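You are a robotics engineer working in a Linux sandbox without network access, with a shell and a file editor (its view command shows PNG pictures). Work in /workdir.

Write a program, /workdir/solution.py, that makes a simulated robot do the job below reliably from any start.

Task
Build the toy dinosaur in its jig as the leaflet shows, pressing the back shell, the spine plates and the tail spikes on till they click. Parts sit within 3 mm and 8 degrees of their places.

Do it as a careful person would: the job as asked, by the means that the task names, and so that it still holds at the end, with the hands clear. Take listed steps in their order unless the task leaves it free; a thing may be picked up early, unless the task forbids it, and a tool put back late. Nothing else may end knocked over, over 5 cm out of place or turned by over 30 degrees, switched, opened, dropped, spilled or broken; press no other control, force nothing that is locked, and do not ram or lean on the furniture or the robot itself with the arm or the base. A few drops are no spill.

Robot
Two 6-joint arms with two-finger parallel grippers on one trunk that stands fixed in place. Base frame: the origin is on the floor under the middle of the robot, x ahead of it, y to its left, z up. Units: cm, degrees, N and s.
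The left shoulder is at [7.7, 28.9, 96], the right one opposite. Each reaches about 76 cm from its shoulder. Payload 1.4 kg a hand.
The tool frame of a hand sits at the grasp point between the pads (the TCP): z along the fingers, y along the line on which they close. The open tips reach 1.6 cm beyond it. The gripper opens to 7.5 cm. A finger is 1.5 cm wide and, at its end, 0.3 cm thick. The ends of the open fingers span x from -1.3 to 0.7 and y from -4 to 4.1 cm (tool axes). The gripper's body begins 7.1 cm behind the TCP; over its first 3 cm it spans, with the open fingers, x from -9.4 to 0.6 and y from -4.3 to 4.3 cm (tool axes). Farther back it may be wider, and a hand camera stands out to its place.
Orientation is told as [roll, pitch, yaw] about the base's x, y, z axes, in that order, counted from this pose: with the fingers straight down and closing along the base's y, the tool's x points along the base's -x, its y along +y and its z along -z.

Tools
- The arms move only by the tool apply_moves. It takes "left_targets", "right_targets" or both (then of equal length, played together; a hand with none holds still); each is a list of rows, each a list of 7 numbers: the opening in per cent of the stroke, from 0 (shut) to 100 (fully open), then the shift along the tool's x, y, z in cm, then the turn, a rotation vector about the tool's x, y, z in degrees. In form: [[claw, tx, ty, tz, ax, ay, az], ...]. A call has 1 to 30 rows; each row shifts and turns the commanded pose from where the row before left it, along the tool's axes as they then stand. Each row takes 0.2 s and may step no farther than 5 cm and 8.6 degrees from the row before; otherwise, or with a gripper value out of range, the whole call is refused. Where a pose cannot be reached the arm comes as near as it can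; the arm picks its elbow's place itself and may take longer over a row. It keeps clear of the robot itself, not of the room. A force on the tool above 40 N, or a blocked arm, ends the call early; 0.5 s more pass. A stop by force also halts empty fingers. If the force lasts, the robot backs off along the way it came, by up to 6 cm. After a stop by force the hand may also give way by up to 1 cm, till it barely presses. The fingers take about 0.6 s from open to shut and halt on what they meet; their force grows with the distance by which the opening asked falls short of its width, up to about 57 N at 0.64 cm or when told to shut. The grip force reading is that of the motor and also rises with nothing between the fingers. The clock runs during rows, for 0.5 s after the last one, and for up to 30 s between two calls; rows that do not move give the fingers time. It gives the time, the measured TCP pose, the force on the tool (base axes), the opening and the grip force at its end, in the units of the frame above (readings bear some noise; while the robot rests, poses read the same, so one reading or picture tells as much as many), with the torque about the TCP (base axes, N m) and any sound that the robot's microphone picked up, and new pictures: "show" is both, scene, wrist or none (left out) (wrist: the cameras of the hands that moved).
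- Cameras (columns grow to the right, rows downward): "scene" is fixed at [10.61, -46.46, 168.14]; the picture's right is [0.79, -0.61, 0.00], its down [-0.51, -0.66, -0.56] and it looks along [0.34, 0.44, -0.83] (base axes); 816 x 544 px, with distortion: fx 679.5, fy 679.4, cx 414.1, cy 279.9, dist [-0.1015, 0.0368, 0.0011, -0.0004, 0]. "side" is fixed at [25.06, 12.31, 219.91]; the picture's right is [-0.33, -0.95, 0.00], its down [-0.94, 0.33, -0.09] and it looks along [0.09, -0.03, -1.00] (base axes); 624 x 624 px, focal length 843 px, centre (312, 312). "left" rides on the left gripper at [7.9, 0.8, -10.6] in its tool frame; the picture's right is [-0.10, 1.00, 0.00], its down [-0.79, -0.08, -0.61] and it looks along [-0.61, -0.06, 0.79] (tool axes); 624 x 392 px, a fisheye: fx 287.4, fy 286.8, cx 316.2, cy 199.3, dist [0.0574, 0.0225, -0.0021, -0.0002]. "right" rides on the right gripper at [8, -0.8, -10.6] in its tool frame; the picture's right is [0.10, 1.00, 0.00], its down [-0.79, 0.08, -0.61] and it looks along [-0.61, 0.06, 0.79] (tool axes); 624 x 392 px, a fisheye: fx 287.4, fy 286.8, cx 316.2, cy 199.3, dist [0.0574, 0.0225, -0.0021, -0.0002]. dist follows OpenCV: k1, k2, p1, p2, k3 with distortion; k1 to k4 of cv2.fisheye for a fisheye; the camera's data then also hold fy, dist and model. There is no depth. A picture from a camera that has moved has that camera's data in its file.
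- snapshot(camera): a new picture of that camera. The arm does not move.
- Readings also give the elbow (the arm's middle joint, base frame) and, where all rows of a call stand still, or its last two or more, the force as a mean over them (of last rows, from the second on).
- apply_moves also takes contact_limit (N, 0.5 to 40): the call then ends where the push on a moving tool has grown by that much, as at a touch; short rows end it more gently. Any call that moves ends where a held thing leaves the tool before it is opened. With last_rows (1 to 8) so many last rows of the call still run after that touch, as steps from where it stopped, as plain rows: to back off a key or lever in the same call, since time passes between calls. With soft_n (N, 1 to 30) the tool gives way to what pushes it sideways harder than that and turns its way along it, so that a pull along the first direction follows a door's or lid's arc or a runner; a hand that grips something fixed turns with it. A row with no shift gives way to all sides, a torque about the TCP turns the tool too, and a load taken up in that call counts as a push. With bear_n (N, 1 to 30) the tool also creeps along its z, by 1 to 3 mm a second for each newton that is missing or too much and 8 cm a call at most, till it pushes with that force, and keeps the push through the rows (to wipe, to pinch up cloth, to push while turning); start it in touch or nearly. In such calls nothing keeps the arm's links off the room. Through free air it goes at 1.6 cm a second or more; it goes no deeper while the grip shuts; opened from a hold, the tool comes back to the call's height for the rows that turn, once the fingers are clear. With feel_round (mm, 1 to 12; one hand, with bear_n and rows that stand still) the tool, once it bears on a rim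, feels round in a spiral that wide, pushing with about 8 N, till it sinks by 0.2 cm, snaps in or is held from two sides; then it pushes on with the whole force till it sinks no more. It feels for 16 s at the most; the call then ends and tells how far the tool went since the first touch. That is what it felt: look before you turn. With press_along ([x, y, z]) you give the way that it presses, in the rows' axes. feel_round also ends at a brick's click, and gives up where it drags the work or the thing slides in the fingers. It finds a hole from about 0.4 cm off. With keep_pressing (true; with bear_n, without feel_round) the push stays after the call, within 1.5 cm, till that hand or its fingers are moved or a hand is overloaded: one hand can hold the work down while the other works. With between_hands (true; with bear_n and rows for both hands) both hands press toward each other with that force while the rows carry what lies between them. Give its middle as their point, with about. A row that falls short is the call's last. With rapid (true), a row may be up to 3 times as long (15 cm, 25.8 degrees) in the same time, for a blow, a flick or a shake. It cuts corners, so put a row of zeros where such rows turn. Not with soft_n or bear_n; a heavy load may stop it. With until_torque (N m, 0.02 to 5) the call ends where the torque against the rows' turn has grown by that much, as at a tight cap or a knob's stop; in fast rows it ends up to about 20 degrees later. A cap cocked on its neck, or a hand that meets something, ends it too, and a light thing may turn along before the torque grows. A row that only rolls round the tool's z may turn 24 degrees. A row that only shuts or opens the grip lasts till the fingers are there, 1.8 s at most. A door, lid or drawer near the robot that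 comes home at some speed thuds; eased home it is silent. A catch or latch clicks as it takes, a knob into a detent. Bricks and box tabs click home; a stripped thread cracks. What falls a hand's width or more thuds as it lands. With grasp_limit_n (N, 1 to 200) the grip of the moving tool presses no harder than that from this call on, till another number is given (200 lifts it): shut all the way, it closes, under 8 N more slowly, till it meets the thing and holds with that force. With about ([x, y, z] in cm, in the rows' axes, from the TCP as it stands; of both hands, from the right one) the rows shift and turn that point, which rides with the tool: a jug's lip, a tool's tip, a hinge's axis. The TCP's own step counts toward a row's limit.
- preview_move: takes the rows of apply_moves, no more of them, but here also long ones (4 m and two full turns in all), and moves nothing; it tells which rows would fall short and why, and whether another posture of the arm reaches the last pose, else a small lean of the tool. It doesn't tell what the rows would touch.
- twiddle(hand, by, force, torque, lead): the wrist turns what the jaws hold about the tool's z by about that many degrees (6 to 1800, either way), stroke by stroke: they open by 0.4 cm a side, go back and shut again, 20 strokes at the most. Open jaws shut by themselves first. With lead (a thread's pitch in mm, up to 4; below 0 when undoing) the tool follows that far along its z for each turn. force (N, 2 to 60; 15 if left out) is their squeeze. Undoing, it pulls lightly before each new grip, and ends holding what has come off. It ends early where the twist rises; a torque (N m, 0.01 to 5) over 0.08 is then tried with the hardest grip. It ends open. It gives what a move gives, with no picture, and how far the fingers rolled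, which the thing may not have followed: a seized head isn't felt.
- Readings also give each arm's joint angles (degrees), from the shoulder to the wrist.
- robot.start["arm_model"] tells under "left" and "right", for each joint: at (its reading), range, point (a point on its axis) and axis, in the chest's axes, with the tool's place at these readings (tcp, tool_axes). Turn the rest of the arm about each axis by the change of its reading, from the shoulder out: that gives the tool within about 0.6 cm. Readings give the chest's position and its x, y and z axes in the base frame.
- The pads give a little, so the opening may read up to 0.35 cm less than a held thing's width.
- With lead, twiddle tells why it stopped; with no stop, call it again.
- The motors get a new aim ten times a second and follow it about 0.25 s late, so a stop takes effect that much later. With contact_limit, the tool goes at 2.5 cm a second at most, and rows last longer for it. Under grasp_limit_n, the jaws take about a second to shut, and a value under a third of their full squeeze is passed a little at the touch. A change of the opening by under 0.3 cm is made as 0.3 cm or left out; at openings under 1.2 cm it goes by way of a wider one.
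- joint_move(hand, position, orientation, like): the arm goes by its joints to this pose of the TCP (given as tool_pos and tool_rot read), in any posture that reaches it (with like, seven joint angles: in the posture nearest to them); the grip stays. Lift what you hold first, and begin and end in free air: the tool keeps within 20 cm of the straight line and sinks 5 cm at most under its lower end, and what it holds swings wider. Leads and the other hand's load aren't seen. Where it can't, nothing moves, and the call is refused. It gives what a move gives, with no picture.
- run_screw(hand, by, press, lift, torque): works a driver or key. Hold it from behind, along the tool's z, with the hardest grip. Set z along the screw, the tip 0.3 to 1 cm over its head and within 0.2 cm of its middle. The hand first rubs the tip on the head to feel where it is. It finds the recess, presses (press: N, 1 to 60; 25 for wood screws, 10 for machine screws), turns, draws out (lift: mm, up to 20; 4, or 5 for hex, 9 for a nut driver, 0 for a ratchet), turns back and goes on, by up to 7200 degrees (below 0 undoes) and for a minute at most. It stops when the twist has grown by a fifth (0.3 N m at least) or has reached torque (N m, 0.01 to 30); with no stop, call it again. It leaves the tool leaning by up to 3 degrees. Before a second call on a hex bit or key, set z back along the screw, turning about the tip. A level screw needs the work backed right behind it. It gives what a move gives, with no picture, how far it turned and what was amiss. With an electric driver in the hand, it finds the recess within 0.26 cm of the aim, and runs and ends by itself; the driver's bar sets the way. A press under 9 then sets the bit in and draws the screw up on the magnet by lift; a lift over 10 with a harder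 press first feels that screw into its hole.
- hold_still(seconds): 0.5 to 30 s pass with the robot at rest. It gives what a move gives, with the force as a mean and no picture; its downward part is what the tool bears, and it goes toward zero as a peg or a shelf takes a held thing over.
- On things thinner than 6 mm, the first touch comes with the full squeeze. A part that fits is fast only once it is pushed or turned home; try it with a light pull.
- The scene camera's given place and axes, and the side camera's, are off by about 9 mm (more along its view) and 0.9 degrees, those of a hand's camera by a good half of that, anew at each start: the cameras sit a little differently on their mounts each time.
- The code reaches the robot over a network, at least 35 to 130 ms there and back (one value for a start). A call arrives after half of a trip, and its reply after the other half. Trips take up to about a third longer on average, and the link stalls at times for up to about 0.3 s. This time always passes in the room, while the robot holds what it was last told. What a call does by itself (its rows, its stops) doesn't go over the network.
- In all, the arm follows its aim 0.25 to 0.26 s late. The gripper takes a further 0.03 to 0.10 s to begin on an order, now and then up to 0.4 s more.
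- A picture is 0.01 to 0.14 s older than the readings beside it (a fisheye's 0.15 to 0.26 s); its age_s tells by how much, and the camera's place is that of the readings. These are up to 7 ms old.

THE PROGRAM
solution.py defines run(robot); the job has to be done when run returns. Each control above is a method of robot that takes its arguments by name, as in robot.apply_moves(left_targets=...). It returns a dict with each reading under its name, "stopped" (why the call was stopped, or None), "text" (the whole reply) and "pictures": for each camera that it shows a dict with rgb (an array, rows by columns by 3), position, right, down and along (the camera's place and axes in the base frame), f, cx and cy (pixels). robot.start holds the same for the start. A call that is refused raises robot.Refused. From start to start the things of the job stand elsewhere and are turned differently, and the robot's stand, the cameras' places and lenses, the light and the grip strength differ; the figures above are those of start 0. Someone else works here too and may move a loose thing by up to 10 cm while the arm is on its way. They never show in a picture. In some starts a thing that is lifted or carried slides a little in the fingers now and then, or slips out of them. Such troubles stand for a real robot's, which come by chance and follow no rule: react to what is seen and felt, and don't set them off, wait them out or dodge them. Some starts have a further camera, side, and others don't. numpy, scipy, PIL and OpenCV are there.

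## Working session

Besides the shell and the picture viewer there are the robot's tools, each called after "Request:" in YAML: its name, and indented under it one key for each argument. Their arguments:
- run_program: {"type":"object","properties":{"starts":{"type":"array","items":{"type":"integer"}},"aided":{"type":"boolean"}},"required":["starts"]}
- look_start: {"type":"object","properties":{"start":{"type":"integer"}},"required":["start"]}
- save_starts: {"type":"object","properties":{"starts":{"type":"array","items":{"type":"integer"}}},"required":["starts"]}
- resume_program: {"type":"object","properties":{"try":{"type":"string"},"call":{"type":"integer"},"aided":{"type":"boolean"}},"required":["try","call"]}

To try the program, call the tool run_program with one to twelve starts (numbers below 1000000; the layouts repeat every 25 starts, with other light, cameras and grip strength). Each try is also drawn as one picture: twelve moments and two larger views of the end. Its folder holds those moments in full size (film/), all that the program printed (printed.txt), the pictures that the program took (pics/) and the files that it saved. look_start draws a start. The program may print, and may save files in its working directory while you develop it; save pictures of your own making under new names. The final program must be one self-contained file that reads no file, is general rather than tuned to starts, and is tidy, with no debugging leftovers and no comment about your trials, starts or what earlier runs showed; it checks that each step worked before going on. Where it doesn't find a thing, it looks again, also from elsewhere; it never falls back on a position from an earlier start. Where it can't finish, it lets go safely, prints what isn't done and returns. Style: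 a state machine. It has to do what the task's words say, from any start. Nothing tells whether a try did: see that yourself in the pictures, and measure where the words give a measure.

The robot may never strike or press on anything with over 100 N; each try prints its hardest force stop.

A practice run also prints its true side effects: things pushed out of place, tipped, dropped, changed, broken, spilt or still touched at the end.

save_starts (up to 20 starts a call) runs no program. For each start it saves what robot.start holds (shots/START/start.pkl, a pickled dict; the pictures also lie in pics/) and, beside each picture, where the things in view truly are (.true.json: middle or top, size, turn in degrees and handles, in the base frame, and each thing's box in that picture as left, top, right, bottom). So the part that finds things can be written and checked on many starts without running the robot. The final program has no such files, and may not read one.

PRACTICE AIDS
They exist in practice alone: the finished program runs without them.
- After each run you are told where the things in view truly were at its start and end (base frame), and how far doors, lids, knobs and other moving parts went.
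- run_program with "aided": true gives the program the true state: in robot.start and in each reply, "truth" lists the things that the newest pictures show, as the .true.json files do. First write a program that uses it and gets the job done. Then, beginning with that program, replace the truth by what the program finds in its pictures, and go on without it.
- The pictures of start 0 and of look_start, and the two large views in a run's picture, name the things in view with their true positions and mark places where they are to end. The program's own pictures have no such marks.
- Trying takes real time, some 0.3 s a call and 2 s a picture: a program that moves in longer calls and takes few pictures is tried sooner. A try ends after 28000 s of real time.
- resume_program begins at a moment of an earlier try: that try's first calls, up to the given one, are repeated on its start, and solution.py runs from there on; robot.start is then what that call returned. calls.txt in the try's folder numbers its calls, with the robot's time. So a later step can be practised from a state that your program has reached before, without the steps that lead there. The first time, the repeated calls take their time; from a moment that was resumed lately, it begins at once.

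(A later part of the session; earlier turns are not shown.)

Request:
run_program:
  starts: [48,49,50,51,52,53,54,55,56,57,58,59]
  aided: true

```text
start 48: the program ran to its end; ended at 2871 s after 2130 calls; force stops 0; side effects: none; picture: runs/038_start48/film.png
truly, at the start (base frame, cm): belly shell middle [40.8, 37.0, 74.1], turned 104.0 degrees; dinosaur leg middle [30.5, 21.4, 75.6], turned -129.0 degrees; dinosaur leg middle [43.7, 23.8, 75.6], turned 84.0 degrees; dinosaur leg middle [25.6, 40.8, 75.6], turned -35.0 degrees; dinosaur leg middle [36.7, 49.6, 74.8], turned -17.0 degrees; dinosaur head middle [33.9, -38.8, 74.1], turned 51.0 degrees; dinosaur tail middle [32.0, -23.0, 74.1], turned 54.0 degrees; back shell middle [54.3, 27.2, 74.9], turned 89.0 degrees; small spine plate middle [46.0, -26.0, 74.6], turned -90.0 degrees; medium spine plate middle [46.0, -36.0, 74.9], turned -90.0 degrees; large spine plate middle [51.5, -26.0, 75.2], turned -90.0 degrees; medium spine plate middle [46.0, -21.0, 74.9], turned -90.0 degrees; small spine plate middle [51.5, -21.0, 74.6], turned -90.0 degrees; medium spine plate middle [51.5, -31.0, 74.9], turned -90.0 degrees; small spine plate middle [46.0, -31.0, 74.6], turned -90.0 degrees; small spine plate middle [51.5, -36.0, 74.6], turned -90.0 degrees
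truly, at the end (base frame, cm): belly shell middle [41.0, 4.8, 77.3], turned 90.0 degrees; dinosaur leg middle [44.3, 8.0, 76.7], turned -90.0 degrees; dinosaur leg middle [37.7, 7.9, 76.7], turned 95.0 degrees; dinosaur leg middle [37.8, 1.7, 76.7], turned 90.0 degrees; dinosaur leg middle [44.3, 1.7, 76.7], turned -90.0 degrees; dinosaur head middle [41.1, 15.3, 77.8], turned -90.0 degrees; dinosaur tail middle [41.1, -7.7, 78.3], turned -89.0 degrees; back shell middle [41.0, 4.8, 80.2], turned -91.0 degrees; small spine plate middle [41.1, 9.6, 82.5], turned -91.0 degrees; medium spine plate middle [41.0, 2.4, 83.2], turned -89.0 degrees; large spine plate middle [41.0, 4.8, 83.5], turned 90.0 degrees; medium spine plate middle [41.1, 7.2, 83.2], turned -90.0 degrees; small spine plate middle [41.0, 15.5, 79.8], turned -90.0 degrees; medium spine plate middle [51.5, -31.0, 74.9], turned -90.0 degrees; small spine plate middle [41.0, 0.0, 82.5], turned -89.0 degrees; small spine plate middle [48.7, 10.6, 73.7], turned -76.0 degrees
Not done: small plate on the head, medium plate on the tail, small plate on the tail, tail spike, tail spike, tail spike, tail spike
calls 2130 pics 339 sim 2871 cpu 302 wall 3073

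start 49: the program ran to its end; ended at 1722 s after 1594 calls; force stops 1, the hardest at 40 N; side effects: none; picture: runs/038_start49/film.png
truly, at the start (base frame, cm): belly shell middle [36.5, 34.5, 74.1], turned -86.0 degrees; dinosaur leg middle [30.0, 38.2, 75.6], turned 15.0 degrees; dinosaur leg middle [21.1, 30.4, 75.6], turned 43.0 degrees; dinosaur leg middle [21.1, 39.8, 75.6], turned 141.0 degrees; dinosaur leg middle [45.5, 40.1, 75.6], turned 117.0 degrees; dinosaur head middle [25.7, -34.0, 74.1], turned -50.0 degrees; dinosaur tail middle [45.8, -1.5, 74.1], turned 101.0 degrees; back shell middle [28.8, 51.9, 74.2], turned 91.0 degrees; small spine plate middle [41.0, -21.0, 74.6], turned -90.0 degrees; medium spine plate middle [41.0, -31.0, 74.9], turned -90.0 degrees; large spine plate middle [46.5, -21.0, 75.2], turned -90.0 degrees; medium spine plate middle [41.0, -16.0, 74.9], turned -90.0 degrees; small spine plate middle [46.5, -16.0, 74.6], turned -90.0 degrees; medium spine plate middle [46.5, -26.0, 74.9], turned -90.0 degrees; small spine plate middle [41.0, -26.0, 74.6], turned -90.0 degrees; small spine plate middle [46.5, -31.0, 74.6], turned -90.0 degrees
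truly, at the end (base frame, cm): belly shell middle [36.1, 10.0, 77.3], turned -89.0 degrees; dinosaur leg middle [32.8, 13.0, 76.7], turned 93.0 degrees; dinosaur leg middle [39.5, 6.7, 76.7], turned -91.0 degrees; dinosaur leg middle [32.8, 6.6, 76.6], turned 95.0 degrees; dinosaur leg middle [39.4, 13.1, 76.7], turned -91.0 degrees; dinosaur head middle [36.0, 20.4, 78.4], turned -89.0 degrees; dinosaur tail middle [36.3, -2.6, 78.3], turned -90.0 degrees; back shell middle [36.1, 10.0, 80.2], turned -89.0 degrees; small spine plate middle [36.0, 18.5, 80.4], turned -89.0 degrees; medium spine plate middle [36.2, 7.6, 83.2], turned -87.0 degrees; large spine plate middle [36.1, 10.0, 83.5], turned 90.0 degrees; medium spine plate middle [36.1, 12.4, 83.2], turned -89.0 degrees; small spine plate middle [36.2, 5.2, 82.5], turned -90.0 degrees; medium spine plate middle [36.2, 1.6, 80.5], turned 91.0 degrees; small spine plate middle [36.1, 14.8, 82.5], turned 91.0 degrees; small spine plate middle [36.3, -1.1, 79.8], turned 92.0 degrees
Not done: tail spike, tail spike, tail spike
calls 1594 pics 198 sim 1722 cpu 183 wall 1875

start 50: the program ran to its end; ended at 2958 s after 2279 calls; force stops 0; side effects: none; picture: runs/038_start50/film.png
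truly, at the start (base frame, cm): belly shell middle [30.1, 30.9, 74.1], turned 82.0 degrees; dinosaur leg middle [44.2, 46.8, 73.2], turned 5.0 degrees; dinosaur leg middle [58.8, 10.1, 75.6], turned 141.0 degrees; dinosaur leg middle [39.6, 50.3, 74.8], turned 179.0 degrees; dinosaur leg middle [36.7, 39.4, 75.6], turned -6.0 degrees; dinosaur head middle [34.6, -19.3, 74.1], turned 8.0 degrees; dinosaur tail middle [34.8, -8.2, 74.1], turned -87.0 degrees; back shell middle [47.3, 32.4, 74.9], turned -178.0 degrees; small spine plate middle [51.0, -26.0, 74.6], turned -90.0 degrees; medium spine plate middle [51.0, -36.0, 74.9], turned -90.0 degrees; large spine plate middle [56.5, -26.0, 75.2], turned -90.0 degrees; medium spine plate middle [51.0, -21.0, 74.9], turned -90.0 degrees; small spine plate middle [56.5, -21.0, 74.6], turned -90.0 degrees; medium spine plate middle [56.5, -31.0, 74.9], turned -90.0 degrees; small spine plate middle [51.0, -31.0, 74.6], turned -90.0 degrees; small spine plate middle [56.5, -36.0, 74.6], turned -90.0 degrees
truly, at the end (base frame, cm): belly shell middle [46.1, 5.1, 77.4], turned 91.0 degrees; dinosaur leg middle [42.8, 1.7, 76.7], turned 94.0 degrees; dinosaur leg middle [49.5, 1.7, 76.7], turned -93.0 degrees; dinosaur leg middle [42.8, 8.1, 76.7], turned 95.0 degrees; dinosaur leg middle [49.4, 8.1, 76.7], turned -93.0 degrees; dinosaur head middle [46.0, 15.4, 78.4], turned -89.0 degrees; dinosaur tail middle [46.2, -7.5, 78.3], turned -90.0 degrees; back shell middle [46.1, 5.0, 80.3], turned 91.0 degrees; small spine plate middle [46.0, 9.8, 82.6], turned 91.0 degrees; medium spine plate middle [46.0, 7.4, 83.2], turned 91.0 degrees; large spine plate middle [46.1, 5.0, 83.6], turned -88.0 degrees; medium spine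 plate middle [46.1, 2.6, 83.2], turned -89.0 degrees; small spine plate middle [46.0, 13.6, 80.4], turned 91.0 degrees; medium spine plate middle [46.3, -3.4, 80.5], turned 90.0 degrees; small spine plate middle [46.2, 0.2, 82.5], turned -88.0 degrees; small spine plate middle [46.2, -6.1, 79.8], turned -89.0 degrees
Not done: tail spike
calls 2279 pics 307 sim 2958 cpu 629 wall 3444

start 51: the program ran to its end; ended at 2788 s after 2153 calls; force stops 0; side effects: none; picture: runs/038_start51/film.png
truly, at the start (base frame, cm): belly shell middle [32.0, 42.9, 74.1], turned 83.0 degrees; dinosaur leg middle [25.4, 45.1, 75.6], turned -37.0 degrees; dinosaur leg middle [40.0, 49.5, 74.8], turned -57.0 degrees; dinosaur leg middle [28.0, 22.4, 75.6], turned 172.0 degrees; dinosaur leg middle [54.6, 19.5, 75.6], turned -122.0 degrees; dinosaur head middle [28.9, -22.4, 74.1], turned -100.0 degrees; dinosaur tail middle [24.0, 0.7, 74.1], turned -80.0 degrees; back shell middle [59.6, 40.3, 74.2], turned 48.0 degrees; small spine plate middle [46.0, -21.0, 74.6], turned -90.0 degrees; medium spine plate middle [46.0, -31.0, 74.9], turned -90.0 degrees; large spine plate middle [51.5, -21.0, 75.2], turned -90.0 degrees; medium spine plate middle [46.0, -16.0, 74.9], turned -90.0 degrees; small spine plate middle [51.5, -16.0, 74.6], turned -90.0 degrees; medium spine plate middle [51.5, -26.0, 74.9], turned -90.0 degrees; small spine plate middle [46.0, -26.0, 74.6], turned -90.0 degrees; small spine plate middle [51.5, -31.0, 74.6], turned -90.0 degrees
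truly, at the end (base frame, cm): belly shell middle [41.1, 9.7, 77.3], turned -89.0 degrees; dinosaur leg middle [44.4, 12.9, 76.7], turned -89.0 degrees; dinosaur leg middle [44.5, 6.5, 76.6], turned -89.0 degrees; dinosaur leg middle [37.8, 12.9, 76.6], turned 91.0 degrees; dinosaur leg middle [37.8, 6.5, 76.6], turned 88.0 degrees; dinosaur head middle [41.0, 20.1, 78.4], turned -90.0 degrees; dinosaur tail middle [41.2, -2.9, 78.3], turned -90.0 degrees; back shell middle [41.1, 9.7, 80.2], turned 91.0 degrees; small spine plate middle [41.2, 4.9, 82.5], turned 92.0 degrees; medium spine plate middle [41.1, 12.1, 83.2], turned 91.0 degrees; large spine plate middle [41.1, 9.7, 83.5], turned -90.0 degrees; medium spine plate middle [41.2, 1.2, 80.5], turned -88.0 degrees; small spine plate middle [41.2, -1.5, 79.8], turned -88.0 degrees; medium spine plate middle [41.1, 7.3, 83.2], turned 91.0 degrees; small spine plate middle [41.0, 18.2, 80.3], turned -92.0 degrees; small spine plate middle [41.1, 14.5, 82.5], turned 92.0 degrees
The dinosaur is built.
calls 2153 pics 275 sim 2788 cpu 545 wall 3366

start 52: the program ran to its end; ended at 2766 s after 2301 calls; force stops 0; side effects: none; picture: runs/038_start52/film.png
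truly, at the start (base frame, cm): belly shell middle [51.5, 29.5, 74.1], turned -86.0 degrees; dinosaur leg middle [42.8, 44.5, 74.8], turned 8.0 degrees; dinosaur leg middle [38.2, 19.9, 75.6], turned -146.0 degrees; dinosaur leg middle [62.0, 8.2, 75.6], turned 126.0 degrees; dinosaur leg middle [48.1, 39.8, 75.6], turned 137.0 degrees; dinosaur head middle [42.5, -39.8, 74.1], turned -170.0 degrees; dinosaur tail middle [39.8, -8.2, 74.1], turned -87.0 degrees; back shell middle [63.3, 40.3, 74.9], turned -111.0 degrees; small spine plate middle [56.0, -26.0, 74.6], turned -90.0 degrees; medium spine plate middle [56.0, -36.0, 74.9], turned -90.0 degrees; large spine plate middle [61.5, -26.0, 75.2], turned -90.0 degrees; medium spine plate middle [56.0, -21.0, 74.9], turned -90.0 degrees; small spine plate middle [61.5, -21.0, 74.6], turned -90.0 degrees; medium spine plate middle [61.5, -31.0, 74.9], turned -90.0 degrees; small spine plate middle [56.0, -31.0, 74.6], turned -90.0 degrees; small spine plate middle [61.5, -36.0, 74.6], turned -90.0 degrees
truly, at the end (base frame, cm): belly shell middle [51.0, 4.7, 77.3], turned 90.0 degrees; dinosaur leg middle [54.3, 7.9, 76.7], turned -90.0 degrees; dinosaur leg middle [47.7, 1.6, 76.7], turned 87.0 degrees; dinosaur leg middle [54.3, 1.5, 76.7], turned -89.0 degrees; dinosaur leg middle [47.8, 8.0, 76.7], turned 89.0 degrees; dinosaur head middle [51.1, 15.1, 78.4], turned -90.0 degrees; dinosaur tail middle [50.9, -8.0, 78.3], turned -91.0 degrees; back shell middle [51.0, 4.7, 80.2], turned 89.0 degrees; small spine plate middle [51.1, 9.5, 82.5], turned -90.0 degrees; medium spine plate middle [51.0, 2.3, 83.2], turned 91.0 degrees; large spine plate middle [51.0, 4.7, 83.5], turned -90.0 degrees; medium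 spine plate middle [51.0, 7.1, 83.2], turned -91.0 degrees; small spine plate middle [50.9, -6.6, 79.8], turned 90.0 degrees; medium spine plate middle [51.0, -3.9, 80.5], turned 89.0 degrees; small spine plate middle [51.0, -0.1, 82.5], turned 91.0 degrees; small spine plate middle [51.1, 13.3, 80.3], turned -88.0 degrees
Not done: tail spike, tail spike, tail spike
calls 2301 pics 302 sim 2766 cpu 472 wall 3303

start 53: the program ran to its end; ended at 2289 s after 1932 calls; force stops 0; side effects: none; picture: runs/038_start53/film.png
truly, at the start (base frame, cm): belly shell middle [34.7, 48.7, 74.1], turned -12.0 degrees; dinosaur leg middle [19.1, 48.3, 75.6], turned 48.0 degrees; dinosaur leg middle [47.1, 30.0, 75.6], turned -151.0 degrees; dinosaur leg middle [32.4, 36.2, 75.6], turned -23.0 degrees; dinosaur leg middle [22.9, 27.4, 75.6], turned 101.0 degrees; dinosaur head middle [49.5, -5.3, 74.1], turned 87.0 degrees; dinosaur tail middle [24.8, 1.8, 74.1], turned -87.0 degrees; back shell middle [52.7, 45.4, 74.5], turned -21.0 degrees; small spine plate middle [41.0, -16.0, 74.6], turned -90.0 degrees; medium spine plate middle [41.0, -26.0, 74.9], turned -90.0 degrees; large spine plate middle [46.5, -16.0, 75.2], turned -90.0 degrees; medium spine plate middle [41.0, -11.0, 74.9], turned -90.0 degrees; small spine plate middle [46.5, -11.0, 74.6], turned -90.0 degrees; medium spine plate middle [46.5, -21.0, 74.9], turned -90.0 degrees; small spine plate middle [41.0, -21.0, 74.6], turned -90.0 degrees; small spine plate middle [46.5, -26.0, 74.6], turned -90.0 degrees
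truly, at the end (base frame, cm): belly shell middle [36.0, 14.9, 77.3], turned -90.0 degrees; dinosaur leg middle [39.3, 11.6, 76.7], turned -91.0 degrees; dinosaur leg middle [32.7, 18.1, 76.7], turned 90.0 degrees; dinosaur leg middle [39.3, 18.0, 76.7], turned -91.0 degrees; dinosaur leg middle [32.7, 11.6, 76.6], turned 92.0 degrees; dinosaur head middle [36.1, 25.3, 78.4], turned -90.0 degrees; dinosaur tail middle [36.0, 2.3, 78.3], turned -90.0 degrees; back shell middle [36.0, 14.9, 80.2], turned -90.0 degrees; small spine plate middle [36.0, 19.7, 82.5], turned -89.0 degrees; medium spine plate middle [36.0, 12.5, 83.2], turned -89.0 degrees; large spine plate middle [36.0, 14.9, 83.5], turned -89.0 degrees; medium spine plate middle [36.0, 17.3, 83.2], turned -92.0 degrees; small spine plate middle [36.1, 23.5, 80.3], turned -90.0 degrees; medium spine plate middle [36.0, 6.5, 80.5], turned 90.0 degrees; small spine plate middle [36.0, 3.8, 79.8], turned -89.0 degrees; small spine plate middle [36.0, 10.1, 82.5], turned 90.0 degrees
The dinosaur is built.
calls 1932 pics 249 sim 2289 cpu 342 wall 2655

start 54: the program ran to its end; ended at 2032 s after 1721 calls; force stops 0; side effects: none; picture: runs/038_start54/film.png
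truly, at the start (base frame, cm): belly shell middle [29.8, 60.3, 73.3], turned -175.0 degrees; dinosaur leg middle [37.7, 38.6, 75.6], turned -168.0 degrees; dinosaur leg middle [26.9, 19.7, 75.6], turned -103.0 degrees; dinosaur leg middle [27.4, 37.1, 75.6], turned 76.0 degrees; dinosaur leg middle [51.2, 30.9, 75.6], turned -7.0 degrees; dinosaur head middle [48.9, -35.0, 73.7], turned 78.0 degrees; dinosaur tail middle [53.1, 5.5, 74.1], turned -102.0 degrees; back shell middle [55.3, 44.8, 74.9], turned -121.0 degrees; small spine plate middle [46.0, -16.0, 74.6], turned -90.0 degrees; medium spine plate middle [46.0, -26.0, 74.9], turned -90.0 degrees; large spine plate middle [51.5, -16.0, 75.2], turned -90.0 degrees; medium spine plate middle [46.0, -11.0, 74.9], turned -90.0 degrees; small spine plate middle [51.5, -11.0, 74.6], turned -90.0 degrees; medium spine plate middle [51.5, -21.0, 74.9], turned -90.0 degrees; small spine plate middle [46.0, -21.0, 74.6], turned -90.0 degrees; small spine plate middle [51.5, -26.0, 74.6], turned -90.0 degrees
truly, at the end (base frame, cm): belly shell middle [41.1, 14.7, 77.3], turned 91.0 degrees; dinosaur leg middle [37.7, 17.9, 76.6], turned 90.0 degrees; dinosaur leg middle [37.7, 11.5, 76.6], turned 90.0 degrees; dinosaur leg middle [44.4, 11.5, 76.7], turned -89.0 degrees; dinosaur leg middle [44.4, 17.9, 76.7], turned -90.0 degrees; dinosaur head middle [41.1, 25.1, 78.4], turned -91.0 degrees; dinosaur tail middle [41.2, 2.1, 78.3], turned -89.0 degrees; back shell middle [41.1, 14.7, 80.2], turned 91.0 degrees; small spine plate middle [41.0, 19.5, 82.5], turned -88.0 degrees; medium spine plate middle [41.1, 12.3, 83.2], turned -89.0 degrees; large spine plate middle [41.1, 14.7, 83.5], turned -91.0 degrees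; medium spine plate middle [41.1, 17.1, 83.2], turned -89.0 degrees; small spine plate middle [41.1, 23.3, 80.3], turned -91.0 degrees; medium spine plate middle [41.1, 6.2, 80.5], turned -90.0 degrees; small spine plate middle [41.2, 3.5, 79.8], turned -89.0 degrees; small spine plate middle [41.2, 9.9, 82.5], turned 90.0 degrees
The dinosaur is built.
calls 1721 pics 228 sim 2032 cpu 305 wall 2385

start 55: the program ran to its end; ended at 2825 s after 2245 calls; force stops 0; side effects: none; picture: runs/038_start55/film.png
truly, at the start (base frame, cm): belly shell middle [46.5, 34.5, 74.1], turned -86.0 degrees; dinosaur leg middle [29.6, 33.2, 75.6], turned 78.0 degrees; dinosaur leg middle [29.9, 53.5, 74.8], turned -74.0 degrees; dinosaur leg middle [35.6, 22.8, 75.6], turned -151.0 degrees; dinosaur leg middle [60.0, 18.6, 75.6], turned -16.0 degrees; dinosaur head middle [33.1, -21.6, 74.1], turned 178.0 degrees; dinosaur tail middle [34.8, -3.2, 74.1], turned -87.0 degrees; back shell middle [62.9, 42.0, 74.5], turned 120.0 degrees; small spine plate middle [51.0, -21.0, 74.6], turned -90.0 degrees; medium spine plate middle [51.0, -31.0, 74.9], turned -90.0 degrees; large spine plate middle [56.5, -21.0, 75.2], turned -90.0 degrees; medium spine plate middle [51.0, -16.0, 74.9], turned -90.0 degrees; small spine plate middle [56.5, -16.0, 74.6], turned -90.0 degrees; medium spine plate middle [56.5, -26.0, 74.9], turned -90.0 degrees; small spine plate middle [51.0, -26.0, 74.6], turned -90.0 degrees; small spine plate middle [56.5, -31.0, 74.6], turned -90.0 degrees
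truly, at the end (base frame, cm): belly shell middle [46.1, 9.8, 77.3], turned -89.0 degrees; dinosaur leg middle [42.7, 13.0, 76.6], turned 89.0 degrees; dinosaur leg middle [49.3, 13.1, 76.7], turned -89.0 degrees; dinosaur leg middle [42.8, 6.6, 76.6], turned 86.0 degrees; dinosaur leg middle [49.4, 6.7, 76.7], turned -89.0 degrees; dinosaur head middle [46.1, 20.2, 78.4], turned -92.0 degrees; dinosaur tail middle [46.2, -2.7, 78.3], turned -90.0 degrees; back shell middle [46.1, 9.8, 80.2], turned -89.0 degrees; small spine plate middle [46.1, 5.0, 82.5], turned -88.0 degrees; medium spine plate middle [46.1, 7.4, 83.2], turned 89.0 degrees; large spine plate middle [46.1, 9.8, 83.5], turned -91.0 degrees; medium spine plate middle [46.0, 12.2, 83.2], turned -88.0 degrees; small spine plate middle [46.0, 18.4, 80.3], turned -91.0 degrees; medium spine plate middle [46.2, 1.4, 80.5], turned 90.0 degrees; small spine plate middle [46.0, 14.6, 82.5], turned -91.0 degrees; small spine plate middle [46.2, -1.3, 79.8], turned 89.0 degrees
The dinosaur is built.
calls 2245 pics 293 sim 2825 cpu 510 wall 3438

start 56: the program ran to its end; ended at 2553 s after 2154 calls; force stops 1, the hardest at 40 N; side effects: none; picture: runs/038_start56/film.png
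truly, at the start (base frame, cm): belly shell middle [34.7, 12.3, 74.1], turned 92.0 degrees; dinosaur leg middle [29.0, 36.1, 75.6], turned 131.0 degrees; dinosaur leg middle [33.0, 22.7, 75.6], turned -58.0 degrees; dinosaur leg middle [41.7, 44.6, 74.8], turned 44.0 degrees; dinosaur leg middle [43.0, 24.3, 75.6], turned -103.0 degrees; dinosaur head middle [54.3, -45.6, 73.7], turned 99.0 degrees; dinosaur tail middle [36.0, -9.8, 74.1], turned -102.0 degrees; back shell middle [60.4, 37.7, 74.9], turned 113.0 degrees; small spine plate middle [51.0, -26.0, 74.6], turned -90.0 degrees; medium spine plate middle [51.0, -36.0, 74.9], turned -90.0 degrees; large spine plate middle [56.5, -26.0, 75.2], turned -90.0 degrees; medium spine plate middle [51.0, -21.0, 74.9], turned -90.0 degrees; small spine plate middle [56.5, -21.0, 74.6], turned -90.0 degrees; medium spine plate middle [56.5, -31.0, 74.9], turned -90.0 degrees; small spine plate middle [51.0, -31.0, 74.6], turned -90.0 degrees; small spine plate middle [56.5, -36.0, 74.6], turned -90.0 degrees
truly, at the end (base frame, cm): belly shell middle [46.0, 5.0, 77.3], turned 90.0 degrees; dinosaur leg middle [42.6, 1.8, 76.7], turned 93.0 degrees; dinosaur leg middle [49.3, 1.7, 76.7], turned -92.0 degrees; dinosaur leg middle [42.7, 8.1, 76.6], turned 91.0 degrees; dinosaur leg middle [49.3, 8.1, 76.7], turned -91.0 degrees; dinosaur head middle [46.0, 15.4, 78.4], turned -90.0 degrees; dinosaur tail middle [46.2, -7.6, 78.3], turned -89.0 degrees; back shell middle [46.0, 5.0, 80.2], turned -90.0 degrees; small spine plate middle [46.0, 9.8, 82.5], turned -89.0 degrees; medium spine plate middle [46.0, 7.3, 83.2], turned 90.0 degrees; large spine plate middle [46.0, 4.9, 83.5], turned -90.0 degrees; medium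 spine plate middle [46.0, 2.5, 83.2], turned -90.0 degrees; small spine plate middle [46.1, -6.2, 79.8], turned 93.0 degrees; medium spine plate middle [46.1, -3.5, 80.5], turned 92.0 degrees; small spine plate middle [46.0, 0.1, 82.5], turned 90.0 degrees; small spine plate middle [46.0, 13.6, 80.4], turned -91.0 degrees
The dinosaur is built.
calls 2154 pics 275 sim 2553 cpu 450 wall 3074

start 57: the program ran to its end; ended at 2240 s after 2013 calls; force stops 1, the hardest at 40 N; side effects: none; picture: runs/038_start57/film.png
truly, at the start (base frame, cm): belly shell middle [51.5, 39.5, 74.1], turned -86.0 degrees; dinosaur leg middle [40.9, 43.9, 75.6], turned -9.0 degrees; dinosaur leg middle [40.6, 23.0, 75.6], turned 129.0 degrees; dinosaur leg middle [34.5, 47.1, 75.6], turned 27.0 degrees; dinosaur leg middle [37.9, 33.8, 75.6], turned 2.0 degrees; dinosaur head middle [44.7, -32.1, 73.9], turned 92.0 degrees; dinosaur tail middle [37.3, 1.5, 74.1], turned -129.0 degrees; back shell middle [61.5, 46.6, 74.9], turned -96.0 degrees; small spine plate middle [56.0, -16.0, 74.6], turned -90.0 degrees; medium spine plate middle [56.0, -26.0, 74.9], turned -90.0 degrees; large spine plate middle [61.5, -16.0, 75.2], turned -90.0 degrees; medium spine plate middle [56.0, -11.0, 74.9], turned -90.0 degrees; small spine plate middle [61.5, -11.0, 74.6], turned -90.0 degrees; medium spine plate middle [61.5, -21.0, 74.9], turned -90.0 degrees; small spine plate middle [56.0, -21.0, 74.6], turned -90.0 degrees; small spine plate middle [61.5, -26.0, 74.6], turned -90.0 degrees
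truly, at the end (base frame, cm): belly shell middle [51.0, 14.8, 77.3], turned -90.0 degrees; dinosaur leg middle [54.3, 11.5, 76.7], turned -92.0 degrees; dinosaur leg middle [47.7, 11.6, 76.7], turned 90.0 degrees; dinosaur leg middle [47.8, 18.0, 76.7], turned 91.0 degrees; dinosaur leg middle [54.3, 17.9, 76.7], turned -90.0 degrees; dinosaur head middle [51.2, 25.2, 78.4], turned -91.0 degrees; dinosaur tail middle [51.0, 2.2, 78.3], turned -90.0 degrees; back shell middle [51.0, 14.8, 80.2], turned -90.0 degrees; small spine plate middle [51.0, 10.0, 82.5], turned -90.0 degrees; medium spine plate middle [51.0, 17.2, 83.2], turned -91.0 degrees; large spine plate middle [51.0, 14.8, 83.5], turned 90.0 degrees; medium spine plate middle [51.0, 12.4, 83.2], turned -90.0 degrees; small spine plate middle [55.4, -16.2, 74.2], turned -88.0 degrees; medium spine plate middle [51.0, 6.3, 80.5], turned -90.0 degrees; small spine plate middle [51.0, 19.6, 82.5], turned -92.0 degrees; small spine plate middle [51.2, 23.3, 80.3], turned -92.0 degrees
Not done: small plate on the tail, tail spike, tail spike, tail spike, tail spike
calls 2013 pics 283 sim 2240 cpu 242 wall 2740

start 58: the program ran to its end; ended at 3474 s after 2723 calls; force stops 0; side effects: none; picture: runs/038_start58/film.png
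truly, at the start (base frame, cm): belly shell middle [44.2, 39.4, 74.1], turned 97.0 degrees; dinosaur leg middle [35.7, 31.9, 75.6], turned -112.0 degrees; dinosaur leg middle [38.0, 21.9, 75.6], turned -46.0 degrees; dinosaur leg middle [36.4, 53.0, 75.6], turned -120.0 degrees; dinosaur leg middle [44.9, 56.7, 73.1], turned -174.0 degrees; dinosaur head middle [34.6, -11.6, 74.1], turned 102.0 degrees; dinosaur tail middle [39.8, 1.8, 74.1], turned -87.0 degrees; back shell middle [69.9, 42.6, 74.2], turned -66.0 degrees; small spine plate middle [56.0, -16.0, 74.6], turned -90.0 degrees; medium spine plate middle [56.0, -26.0, 74.9], turned -90.0 degrees; large spine plate middle [61.5, -16.0, 75.2], turned -90.0 degrees; medium spine plate middle [56.0, -11.0, 74.9], turned -90.0 degrees; small spine plate middle [61.5, -11.0, 74.6], turned -90.0 degrees; medium spine plate middle [61.5, -21.0, 74.9], turned -90.0 degrees; small spine plate middle [56.0, -21.0, 74.6], turned -90.0 degrees; small spine plate middle [61.5, -26.0, 74.6], turned -90.0 degrees
truly, at the end (base frame, cm): belly shell middle [51.0, 14.7, 77.3], turned 89.0 degrees; dinosaur leg middle [47.6, 11.5, 76.7], turned 89.0 degrees; dinosaur leg middle [54.4, 17.9, 76.7], turned -90.0 degrees; dinosaur leg middle [47.8, 17.9, 76.7], turned 90.0 degrees; dinosaur leg middle [54.3, 11.5, 76.7], turned -85.0 degrees; dinosaur head middle [51.0, 25.1, 78.4], turned -89.0 degrees; dinosaur tail middle [50.8, 2.2, 78.3], turned -90.0 degrees; back shell middle [51.0, 14.7, 80.2], turned -91.0 degrees; small spine plate middle [50.9, 9.9, 82.5], turned -89.0 degrees; medium spine plate middle [51.0, 17.1, 83.2], turned -93.0 degrees; large spine plate middle [51.0, 14.7, 83.5], turned -90.0 degrees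; medium spine plate middle [51.0, 12.3, 83.2], turned -91.0 degrees; small spine plate middle [50.8, 3.6, 79.8], turned -90.0 degrees; medium spine plate middle [50.8, 6.3, 80.5], turned -90.0 degrees; small spine plate middle [51.1, 19.5, 82.5], turned -94.0 degrees; small spine plate middle [51.1, 23.3, 80.3], turned -89.0 degrees
Not done: tail spike, tail spike, tail spike
calls 2723 pics 375 sim 3474 cpu 715 wall 3981

start 59: the program ran to its end; ended at 2297 s after 1886 calls; force stops 0; side effects: none; picture: runs/038_start59/film.png
truly, at the start (base frame, cm): belly shell middle [49.8, 32.3, 74.1], turned 22.0 degrees; dinosaur leg middle [43.6, 20.5, 75.6], turned -3.0 degrees; dinosaur leg middle [48.3, 21.8, 75.6], turned -16.0 degrees; dinosaur leg middle [47.1, 8.8, 75.6], turned -118.0 degrees; dinosaur leg middle [47.1, 2.3, 75.6], turned -160.0 degrees; dinosaur head middle [23.7, -18.1, 74.1], turned -39.0 degrees; dinosaur tail middle [49.8, -28.0, 74.1], turned -89.0 degrees; back shell middle [38.8, 44.4, 74.1], turned 2.0 degrees; small spine plate middle [41.0, -31.0, 74.6], turned -90.0 degrees; medium spine plate middle [41.0, -41.0, 74.9], turned -90.0 degrees; large spine plate middle [46.5, -31.0, 75.2], turned -90.0 degrees; medium spine plate middle [41.0, -26.0, 74.9], turned -90.0 degrees; small spine plate middle [46.5, -26.0, 74.6], turned -90.0 degrees; medium spine plate middle [46.5, -36.0, 74.9], turned -90.0 degrees; small spine plate middle [41.0, -36.0, 74.6], turned -90.0 degrees; small spine plate middle [46.5, -41.0, 74.6], turned -90.0 degrees
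truly, at the end (base frame, cm): belly shell middle [36.1, -0.2, 77.3], turned -90.0 degrees; dinosaur leg middle [39.4, 3.1, 76.6], turned -89.0 degrees; dinosaur leg middle [32.7, 2.9, 76.6], turned 93.0 degrees; dinosaur leg middle [39.5, -3.4, 76.7], turned -89.0 degrees; dinosaur leg middle [32.8, -3.4, 76.6], turned 93.0 degrees; dinosaur head middle [36.1, 10.2, 78.4], turned -91.0 degrees; dinosaur tail middle [36.2, -12.9, 78.3], turned -89.0 degrees; back shell middle [36.1, -0.2, 80.2], turned -88.0 degrees; small spine plate middle [36.0, 4.6, 82.5], turned -89.0 degrees; medium spine plate middle [36.2, -2.6, 83.2], turned 92.0 degrees; large spine plate middle [36.1, -0.2, 83.5], turned -91.0 degrees; medium spine plate middle [36.1, 2.2, 83.2], turned 92.0 degrees; small spine plate middle [36.1, 8.4, 80.3], turned -88.0 degrees; medium spine plate middle [36.2, -8.8, 80.5], turned 92.0 degrees; small spine plate middle [36.3, -5.0, 82.5], turned -88.0 degrees; small spine plate middle [36.2, -11.5, 79.8], turned 91.0 degrees
The dinosaur is built.
calls 1886 pics 238 sim 2297 cpu 237 wall 2584
```

```bash
cd /workdir; for s in 49 50 52 58; do echo "== $s"; grep -h "PLAN tail spike\|MISHAP\|found\|  ! \|REPLAN\|press " runs/038_start$s/log.txt | awk '/PLAN tail spike/{f=1} f' | cut -c1-175 | sed 's/np.float64//g; s/array//g' | head -60; done > /tmp/o.txt; sed -n '/== 49/,/== 52/p' /tmp/o.txt
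```

```text
== 49
1329 1421s PLAN tail spike right cost 12.9 from [-12.9 -18.5   0.6] to tail spike [ 0. -0.  0.]  [[0.0, 1.0, 0.0], [0.87, 0.0, -0.5], [-1.11, 0.0, 1.56]]
1389 1490s   ! apply_moves None snap 
1389 1490s   press 13 [-2.3 -2.6 -4.8|-1.0 0.5 -0.8] [1.5, -1.6, 12.3] ['snap']
1401 1499s PLAN tail spike right cost 12.8 from [ -4.5 -23.8   0.6] to None [-11.  -28.8   0.6]  [[0.0, 1.0, 0.0], [1.0, 0.0, 0.0], [-1.28, 0.0, 0.82]]
1442 1561s PLAN tail spike right cost 13.2 from [-10.5 -27.8   0.6] to tail spike [-0.  0.  0.]  [[0.0, 1.0, 0.0], [0.87, 0.0, -0.5], [-1.11, 0.0, 1.56]]
1455 1577s MISHAP the fingers don't get round the spike
1460 1582s PLAN tail spike right cost 15.6 from [-10.5 -27.7   0.6] to tail spike [-0.  0.  0.]  [[0.0, 1.0, 0.0], [0.87, 0.0, -0.5], [-1.11, 0.0, 1.56]]
1476 1598s MISHAP the fingers don't get round the spike
1481 1602s PLAN tail spike right cost 25.1 from [-10.5 -27.7   0.6] to tail spike [-0.  0.  0.]  [[0.0, 1.0, 0.0], [0.87, 0.0, -0.5], [-1.11, 0.0, 1.56]]
1493 1616s MISHAP the fingers don't get round the spike
1499 1621s PLAN tail spike right cost 39.8 from [-10.5 -27.7   0.6] to tail spike [-0.  0.  0.]  [[0.0, 1.0, 0.0], [0.87, 0.0, -0.5], [-1.11, 0.0, 1.56]]
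1511 1634s MISHAP the fingers don't get round the spike
1516 1638s PLAN tail spike right cost 60.9 from [-10.5 -27.7   0.6] to tail spike [-0.  0.  0.]  [[0.0, 1.0, 0.0], [0.87, 0.0, -0.5], [-1.11, 0.0, 1.56]]
1537 1659s MISHAP the fingers don't get round the spike
1542 1663s PLAN tail spike right cost 88.1 from [-10.5 -27.7   0.6] to tail spike [-0.  0.  0.]  [[0.0, 1.0, 0.0], [0.87, 0.0, -0.5], [-1.11, 0.0, 1.56]]
1553 1677s MISHAP the fingers don't get round the spike
1558 1681s PLAN tail spike right cost 120.8 from [-10.5 -27.7   0.6] to tail spike [-0.  0.  0.]  [[0.0, 1.0, 0.0], [0.87, 0.0, -0.5], [-1.11, 0.0, 1.56]]
1570 1695s MISHAP the fingers don't get round the spike
1576 1700s PLAN tail spike right cost 159.9 from [-10.5 -27.7   0.6] to tail spike [-0.  0.  0.]  [[0.0, 1.0, 0.0], [0.87, 0.0, -0.5], [-1.11, 0.0, 1.56]]
1587 1713s MISHAP the fingers don't get round the spike
== 50
1340 1527s PLAN tail spike right cost 13.1 from [ -4.6 -42.7   0.6] to None [-12.5 -24.8   0.6]  [[0.0, -1.0, 0.0], [1.0, 0.0, 0.0], [-1.28, 0.0, 0.82]]
1381 1592s PLAN tail spike right cost 9.9 from [-13.2 -23.7   0.6] to tail spike [-0.  0.  0.]  [[0.0, 1.0, 0.0], [0.87, 0.0, -0.5], [-1.11, 0.0, 1.56]]
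1412 1641s MISHAP the spike has slid in the fingers
1418 1646s REPLAN cost 13.4 to None [-10.  -12.8   0.6]
1438 1674s PLAN tail spike right cost 13.6 from [-10.6 -11.8   0.6] to None [-10.5 -21.    0.6]  [[0.0, 1.0, 0.0], [0.99, 0.0, 0.13], [-1.27, 0.0, 0.65]]
1481 1742s PLAN tail spike right cost 9.9 from [-10.4 -20.    0.6] to tail spike [ 0.  0. -0.]  [[0.0, 1.0, 0.0], [0.87, 0.0, -0.5], [-1.11, 0.0, 1.56]]
1532 1808s   ! apply_moves None snap 
1532 1808s   press 17 [-2.7 -2.7 -6.8|-0.8 0.8 -0.4] [-4.7, -0.1, 18.7] ['snap']
1544 1818s PLAN tail spike right cost 13.2 from [-15.8 -35.4   0.6] to None [-13.  -25.    0.6]  [[0.0, -1.0, 0.0], [1.0, 0.0, 0.0], [-1.28, 0.0, 0.82]]
1587 1896s PLAN tail spike right cost 10.1 from [-12.8 -23.7   0.6] to tail spike [0. 0. 0.]  [[0.0, 1.0, 0.0], [0.87, 0.0, -0.5], [-1.11, 0.0, 1.56]]
1616 1944s MISHAP the spike has slid in the fingers
1622 1949s REPLAN cost 13.3 to None [-10.5 -21.    0.6]
1641 1976s PLAN tail spike right cost 13.8 from [-10.5 -19.7   0.6] to None [-12.5 -20.8   0.6]  [[0.0, 1.0, 0.0], [0.99, 0.0, 0.13], [-1.27, 0.0, 0.65]]
1681 2042s PLAN tail spike right cost 13.8 from [-13.1 -19.8   0.6] to None [-12.5 -20.8   0.6]  [[0.0, 1.0, 0.0], [0.99, 0.0, 0.13], [-1.27, 0.0, 0.65]]
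1723 2110s PLAN tail spike right cost 10.1 from [-13.  -20.    0.6] to tail spike [ 0. -0. -0.]  [[0.0, 1.0, 0.0], [0.87, 0.0, -0.5], [-1.11, 0.0, 1.56]]
1784 2185s   ! apply_moves None snap 
1784 2185s   press 17 [-3.2 -2.7 -6.3|-0.8 0.7 -0.5] [0.0, 1.7, 16.6] ['snap']
1796 2196s PLAN tail spike right cost 25.9 from [ 16.5 -37.9  -0.2] to None [-10.4 -15.1   0.8] rough [[0.25, -0.21, -0.94], [0.86, 0.49, 0.12], [-1.31, -0.63, 0.76]]
1812 2226s MISHAP the fingers missed the spike
1821 2237s found [] missing ['spike']
1824 2241s found [('spike', ([ 16.9, -38.1,  -0.2]), (0.75))] missing []
1824 2241s PLAN tail spike right cost 10.2 from [ 16.9 -38.1  -0.2] to tail spike [0. 0. 0.]  [[0.0, -1.0, 0.0], [0.87, 0.0, -0.5], [-1.11, 0.0, 1.56]]
1888 2324s   ! apply_moves None snap 
1888 2324s   press 17 [-2.3 0.6 -6.4|0.4 1.2 0.3] [-0.3, -2.5, 16.7] ['snap']
1902 2335s PLAN tail spike right cost 17.9 from [ 11.2 -16.6   0.6] to None [-11.5 -28.    0.6] rough [[-0.0, 0.96, -0.28], [0.94, 0.09, 0.33], [-1.29, -0.12, 0.4]]
1946 2401s found [] missing ['spike']
1949 2405s found [('spike', ([-10.7, -28.1,   0.6]), (0.84))] missing []
1949 2405s PLAN tail spike right cost 14.3 from [-10.7 -28.1   0.6] to None [-13.  -21.    0.6]  [[0.0, 1.0, 0.0], [0.99, 0.0, 0.13], [-1.27, 0.0, 0.65]]
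1990 2471s PLAN tail spike right cost 14.3 from [-12.9 -19.8   0.6] to None [-10.5 -25.    0.6]  [[0.0, 1.0, 0.0], [0.99, 0.0, 0.13], [-1.27, 0.0, 0.65]]
2031 2536s PLAN tail spike right cost 14.3 from [-10.4 -23.6   0.6] to None [-13.  -21.    0.6]  [[0.0, 1.0, 0.0], [0.99, 0.0, 0.13], [-1.27, 0.0, 0.65]]
2072 2603s PLAN tail spike right cost 14.3 from [-12.9 -19.8   0.6] to None [-10.5 -25.    0.6]  [[0.0, 1.0, 0.0], [0.99, 0.0, 0.13], [-1.27, 0.0, 0.65]]
2112 2669s PLAN tail spike right cost 14.3 from [-10.5 -23.8   0.6] to None [-13.  -21.    0.6]  [[0.0, 1.0, 0.0], [0.99, 0.0, 0.13], [-1.27, 0.0, 0.65]]
2150 2734s PLAN tail spike right cost 14.3 from [-13.  -19.8   0.6] to None [-10.5 -25.    0.6]  [[0.0, 1.0, 0.0], [0.99, 0.0, 0.13], [-1.27, 0.0, 0.65]]
2194 2811s PLAN tail spike right cost 14.3 from [-10.4 -23.7   0.6] to None [-13.  -21.    0.6]  [[0.0, 1.0, 0.0], [0.99, 0.0, 0.13], [-1.27, 0.0, 0.65]]
2236 2878s PLAN tail spike right cost 14.3 from [-13.  -19.8   0.6] to None [-10.5 -25.    0.6]  [[0.0, 1.0, 0.0], [0.99, 0.0, 0.13], [-1.27, 0.0, 0.65]]
== 52
```

```bash
cd /workdir && sed -n '/== 52/,$p' /tmp/o.txt | cut -c1-150 | sed 's/PLAN tail spike //; s/\[\[0.0, /[/; s/\], \[-1.*//' 
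```

```text
== 52
1769 1940s right cost 13.6 from [-14.4 -36.9   0.6] to None [-13.5  -3.2   0.6]  [-1.0, 0.0], [1.0, 0.0, 0.0
1807 2007s right cost 12.5 from [-12.8  -4.1   0.6] to tail spike [ 0. -0.  0.]  [1.0, 0.0], [0.87, 0.0, -0.5
1835 2056s MISHAP the spike has slid in the fingers
1841 2061s REPLAN cost 15.6 to None [-10.   -8.8   0.6]
1865 2092s right cost 10.4 from [-10.5  -7.9   0.6] to tail spike [ 0. -0.  0.]  [1.0, 0.0], [0.87, 0.0, -0.5
1923 2164s   ! apply_moves None snap 
1923 2164s   press 17 [-1.4 -2.5 -7.0|-0.6 0.3 -0.2] [0.0, 1.1, 15.9] ['snap']
1935 2174s right cost 14.0 from [-12.7 -21.9   0.6] to None [-13.  -21.    0.6]  [1.0, 0.0], [0.99, 0.0, 0.13
1973 2234s right cost 14.0 from [-13.  -19.8   0.6] to None [-12.5 -20.8   0.6]  [1.0, 0.0], [0.99, 0.0, 0.13
2012 2299s right cost 14.0 from [-13.  -19.9   0.6] to None [-12.5 -20.8   0.6]  [1.0, 0.0], [0.99, 0.0, 0.13
2052 2365s right cost 14.0 from [-13.3 -20.    0.6] to None [-12.5 -20.8   0.6]  [1.0, 0.0], [0.99, 0.0, 0.13
2094 2432s right cost 14.0 from [-12.9 -19.7   0.6] to None [-12.5 -20.8   0.6]  [1.0, 0.0], [0.99, 0.0, 0.13
2137 2499s right cost 14.0 from [-13.  -19.9   0.6] to None [-12.5 -20.8   0.6]  [1.0, 0.0], [0.99, 0.0, 0.13
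2177 2564s right cost 14.0 from [-13.1 -19.9   0.6] to None [-12.5 -20.8   0.6]  [1.0, 0.0], [0.99, 0.0, 0.13
2216 2629s right cost 14.0 from [-12.8 -19.8   0.6] to None [-12.5 -20.8   0.6]  [1.0, 0.0], [0.99, 0.0, 0.13
2256 2694s right cost 14.0 from [-13.  -19.9   0.6] to None [-12.5 -20.8   0.6]  [1.0, 0.0], [0.99, 0.0, 0.13
== 58
2066 2436s right cost 14.6 from [-11.  -43.3   0.6] to None [-12.5 -28.8   0.6]  [-1.0, 0.0], [1.0, 0.0, 0.0
2107 2506s right cost 12.0 from [-13.1 -27.8   0.6] to tail spike [ 0. -0.  0.]  [1.0, 0.0], [0.87, 0.0, -0.5
2132 2549s MISHAP the spike has slid in the fingers
2138 2555s REPLAN cost 14.6 to None [ -9.7 -20.5   0.6]
2158 2584s right cost 15.1 from [-10.7 -19.9   0.6] to None [-10.  -24.8   0.6]  [-1.0, 0.0], [0.99, 0.0, 0.13
2195 2654s right cost 12.0 from [-10.7 -23.8   0.6] to tail spike [-0. -0.  0.]  [1.0, 0.0], [0.87, 0.0, -0.5
2229 2704s MISHAP the spike has slid in the fingers
2234 2708s REPLAN cost 14.6 to None [ -9.7 -20.5   0.6]
2255 2738s right cost 15.1 from [-10.6 -19.8   0.6] to None [-10.  -24.8   0.6]  [1.0, 0.0], [0.99, 0.0, 0.13
2301 2809s right cost 12.0 from [-10.4 -24.    0.6] to tail spike [ 0. -0.  0.]  [1.0, 0.0], [0.87, 0.0, -0.5
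2353 2874s   ! apply_moves None snap 
2353 2874s   press 13 [-1.8 -1.5 -6.5|-0.4 0.3 -0.1] [6.1, 0.7, 13.4] ['snap']
2365 2884s right cost 15.0 from [  3.8 -48.7  -0.2] to None [-10.5 -33.    0.6]  [1.0, 0.0], [0.99, 0.0, 0.13
2403 2946s right cost 14.7 from [-10.5 -31.8   0.6] to None [-12.5 -24.8   0.6]  [1.0, 0.0], [0.99, 0.0, 0.13
2441 3007s right cost 14.7 from [-13.2 -23.8   0.6] to None [-12.5 -16.8   0.6]  [1.0, 0.0], [0.99, 0.0, 0.13
2476 3069s right cost 14.7 from [-13.2 -15.8   0.6] to None [-12.5 -20.8   0.6]  [1.0, 0.0], [0.99, 0.0, 0.13
2517 3136s right cost 14.7 from [-13.2 -19.9   0.6] to None [-12.5 -20.8   0.6]  [1.0, 0.0], [0.99, 0.0, 0.13
2559 3203s right cost 14.7 from [-13.2 -19.9   0.6] to None [-12.5 -20.8   0.6]  [1.0, 0.0], [0.99, 0.0, 0.13
2600 3270s right cost 14.7 from [-13.  -19.9   0.6] to None [-12.5 -20.8   0.6]  [1.0, 0.0], [0.99, 0.0, 0.13
2640 3335s right cost 14.7 from [-13.1 -19.8   0.6] to None [-12.5 -20.8   0.6]  [1.0, 0.0], [0.99, 0.0, 0.13
2683 3402s right cost 14.7 from [-13.1 -19.9   0.6] to None [-12.5 -20.8   0.6]  [1.0, 0.0], [0.99, 0.0, 0.13
```

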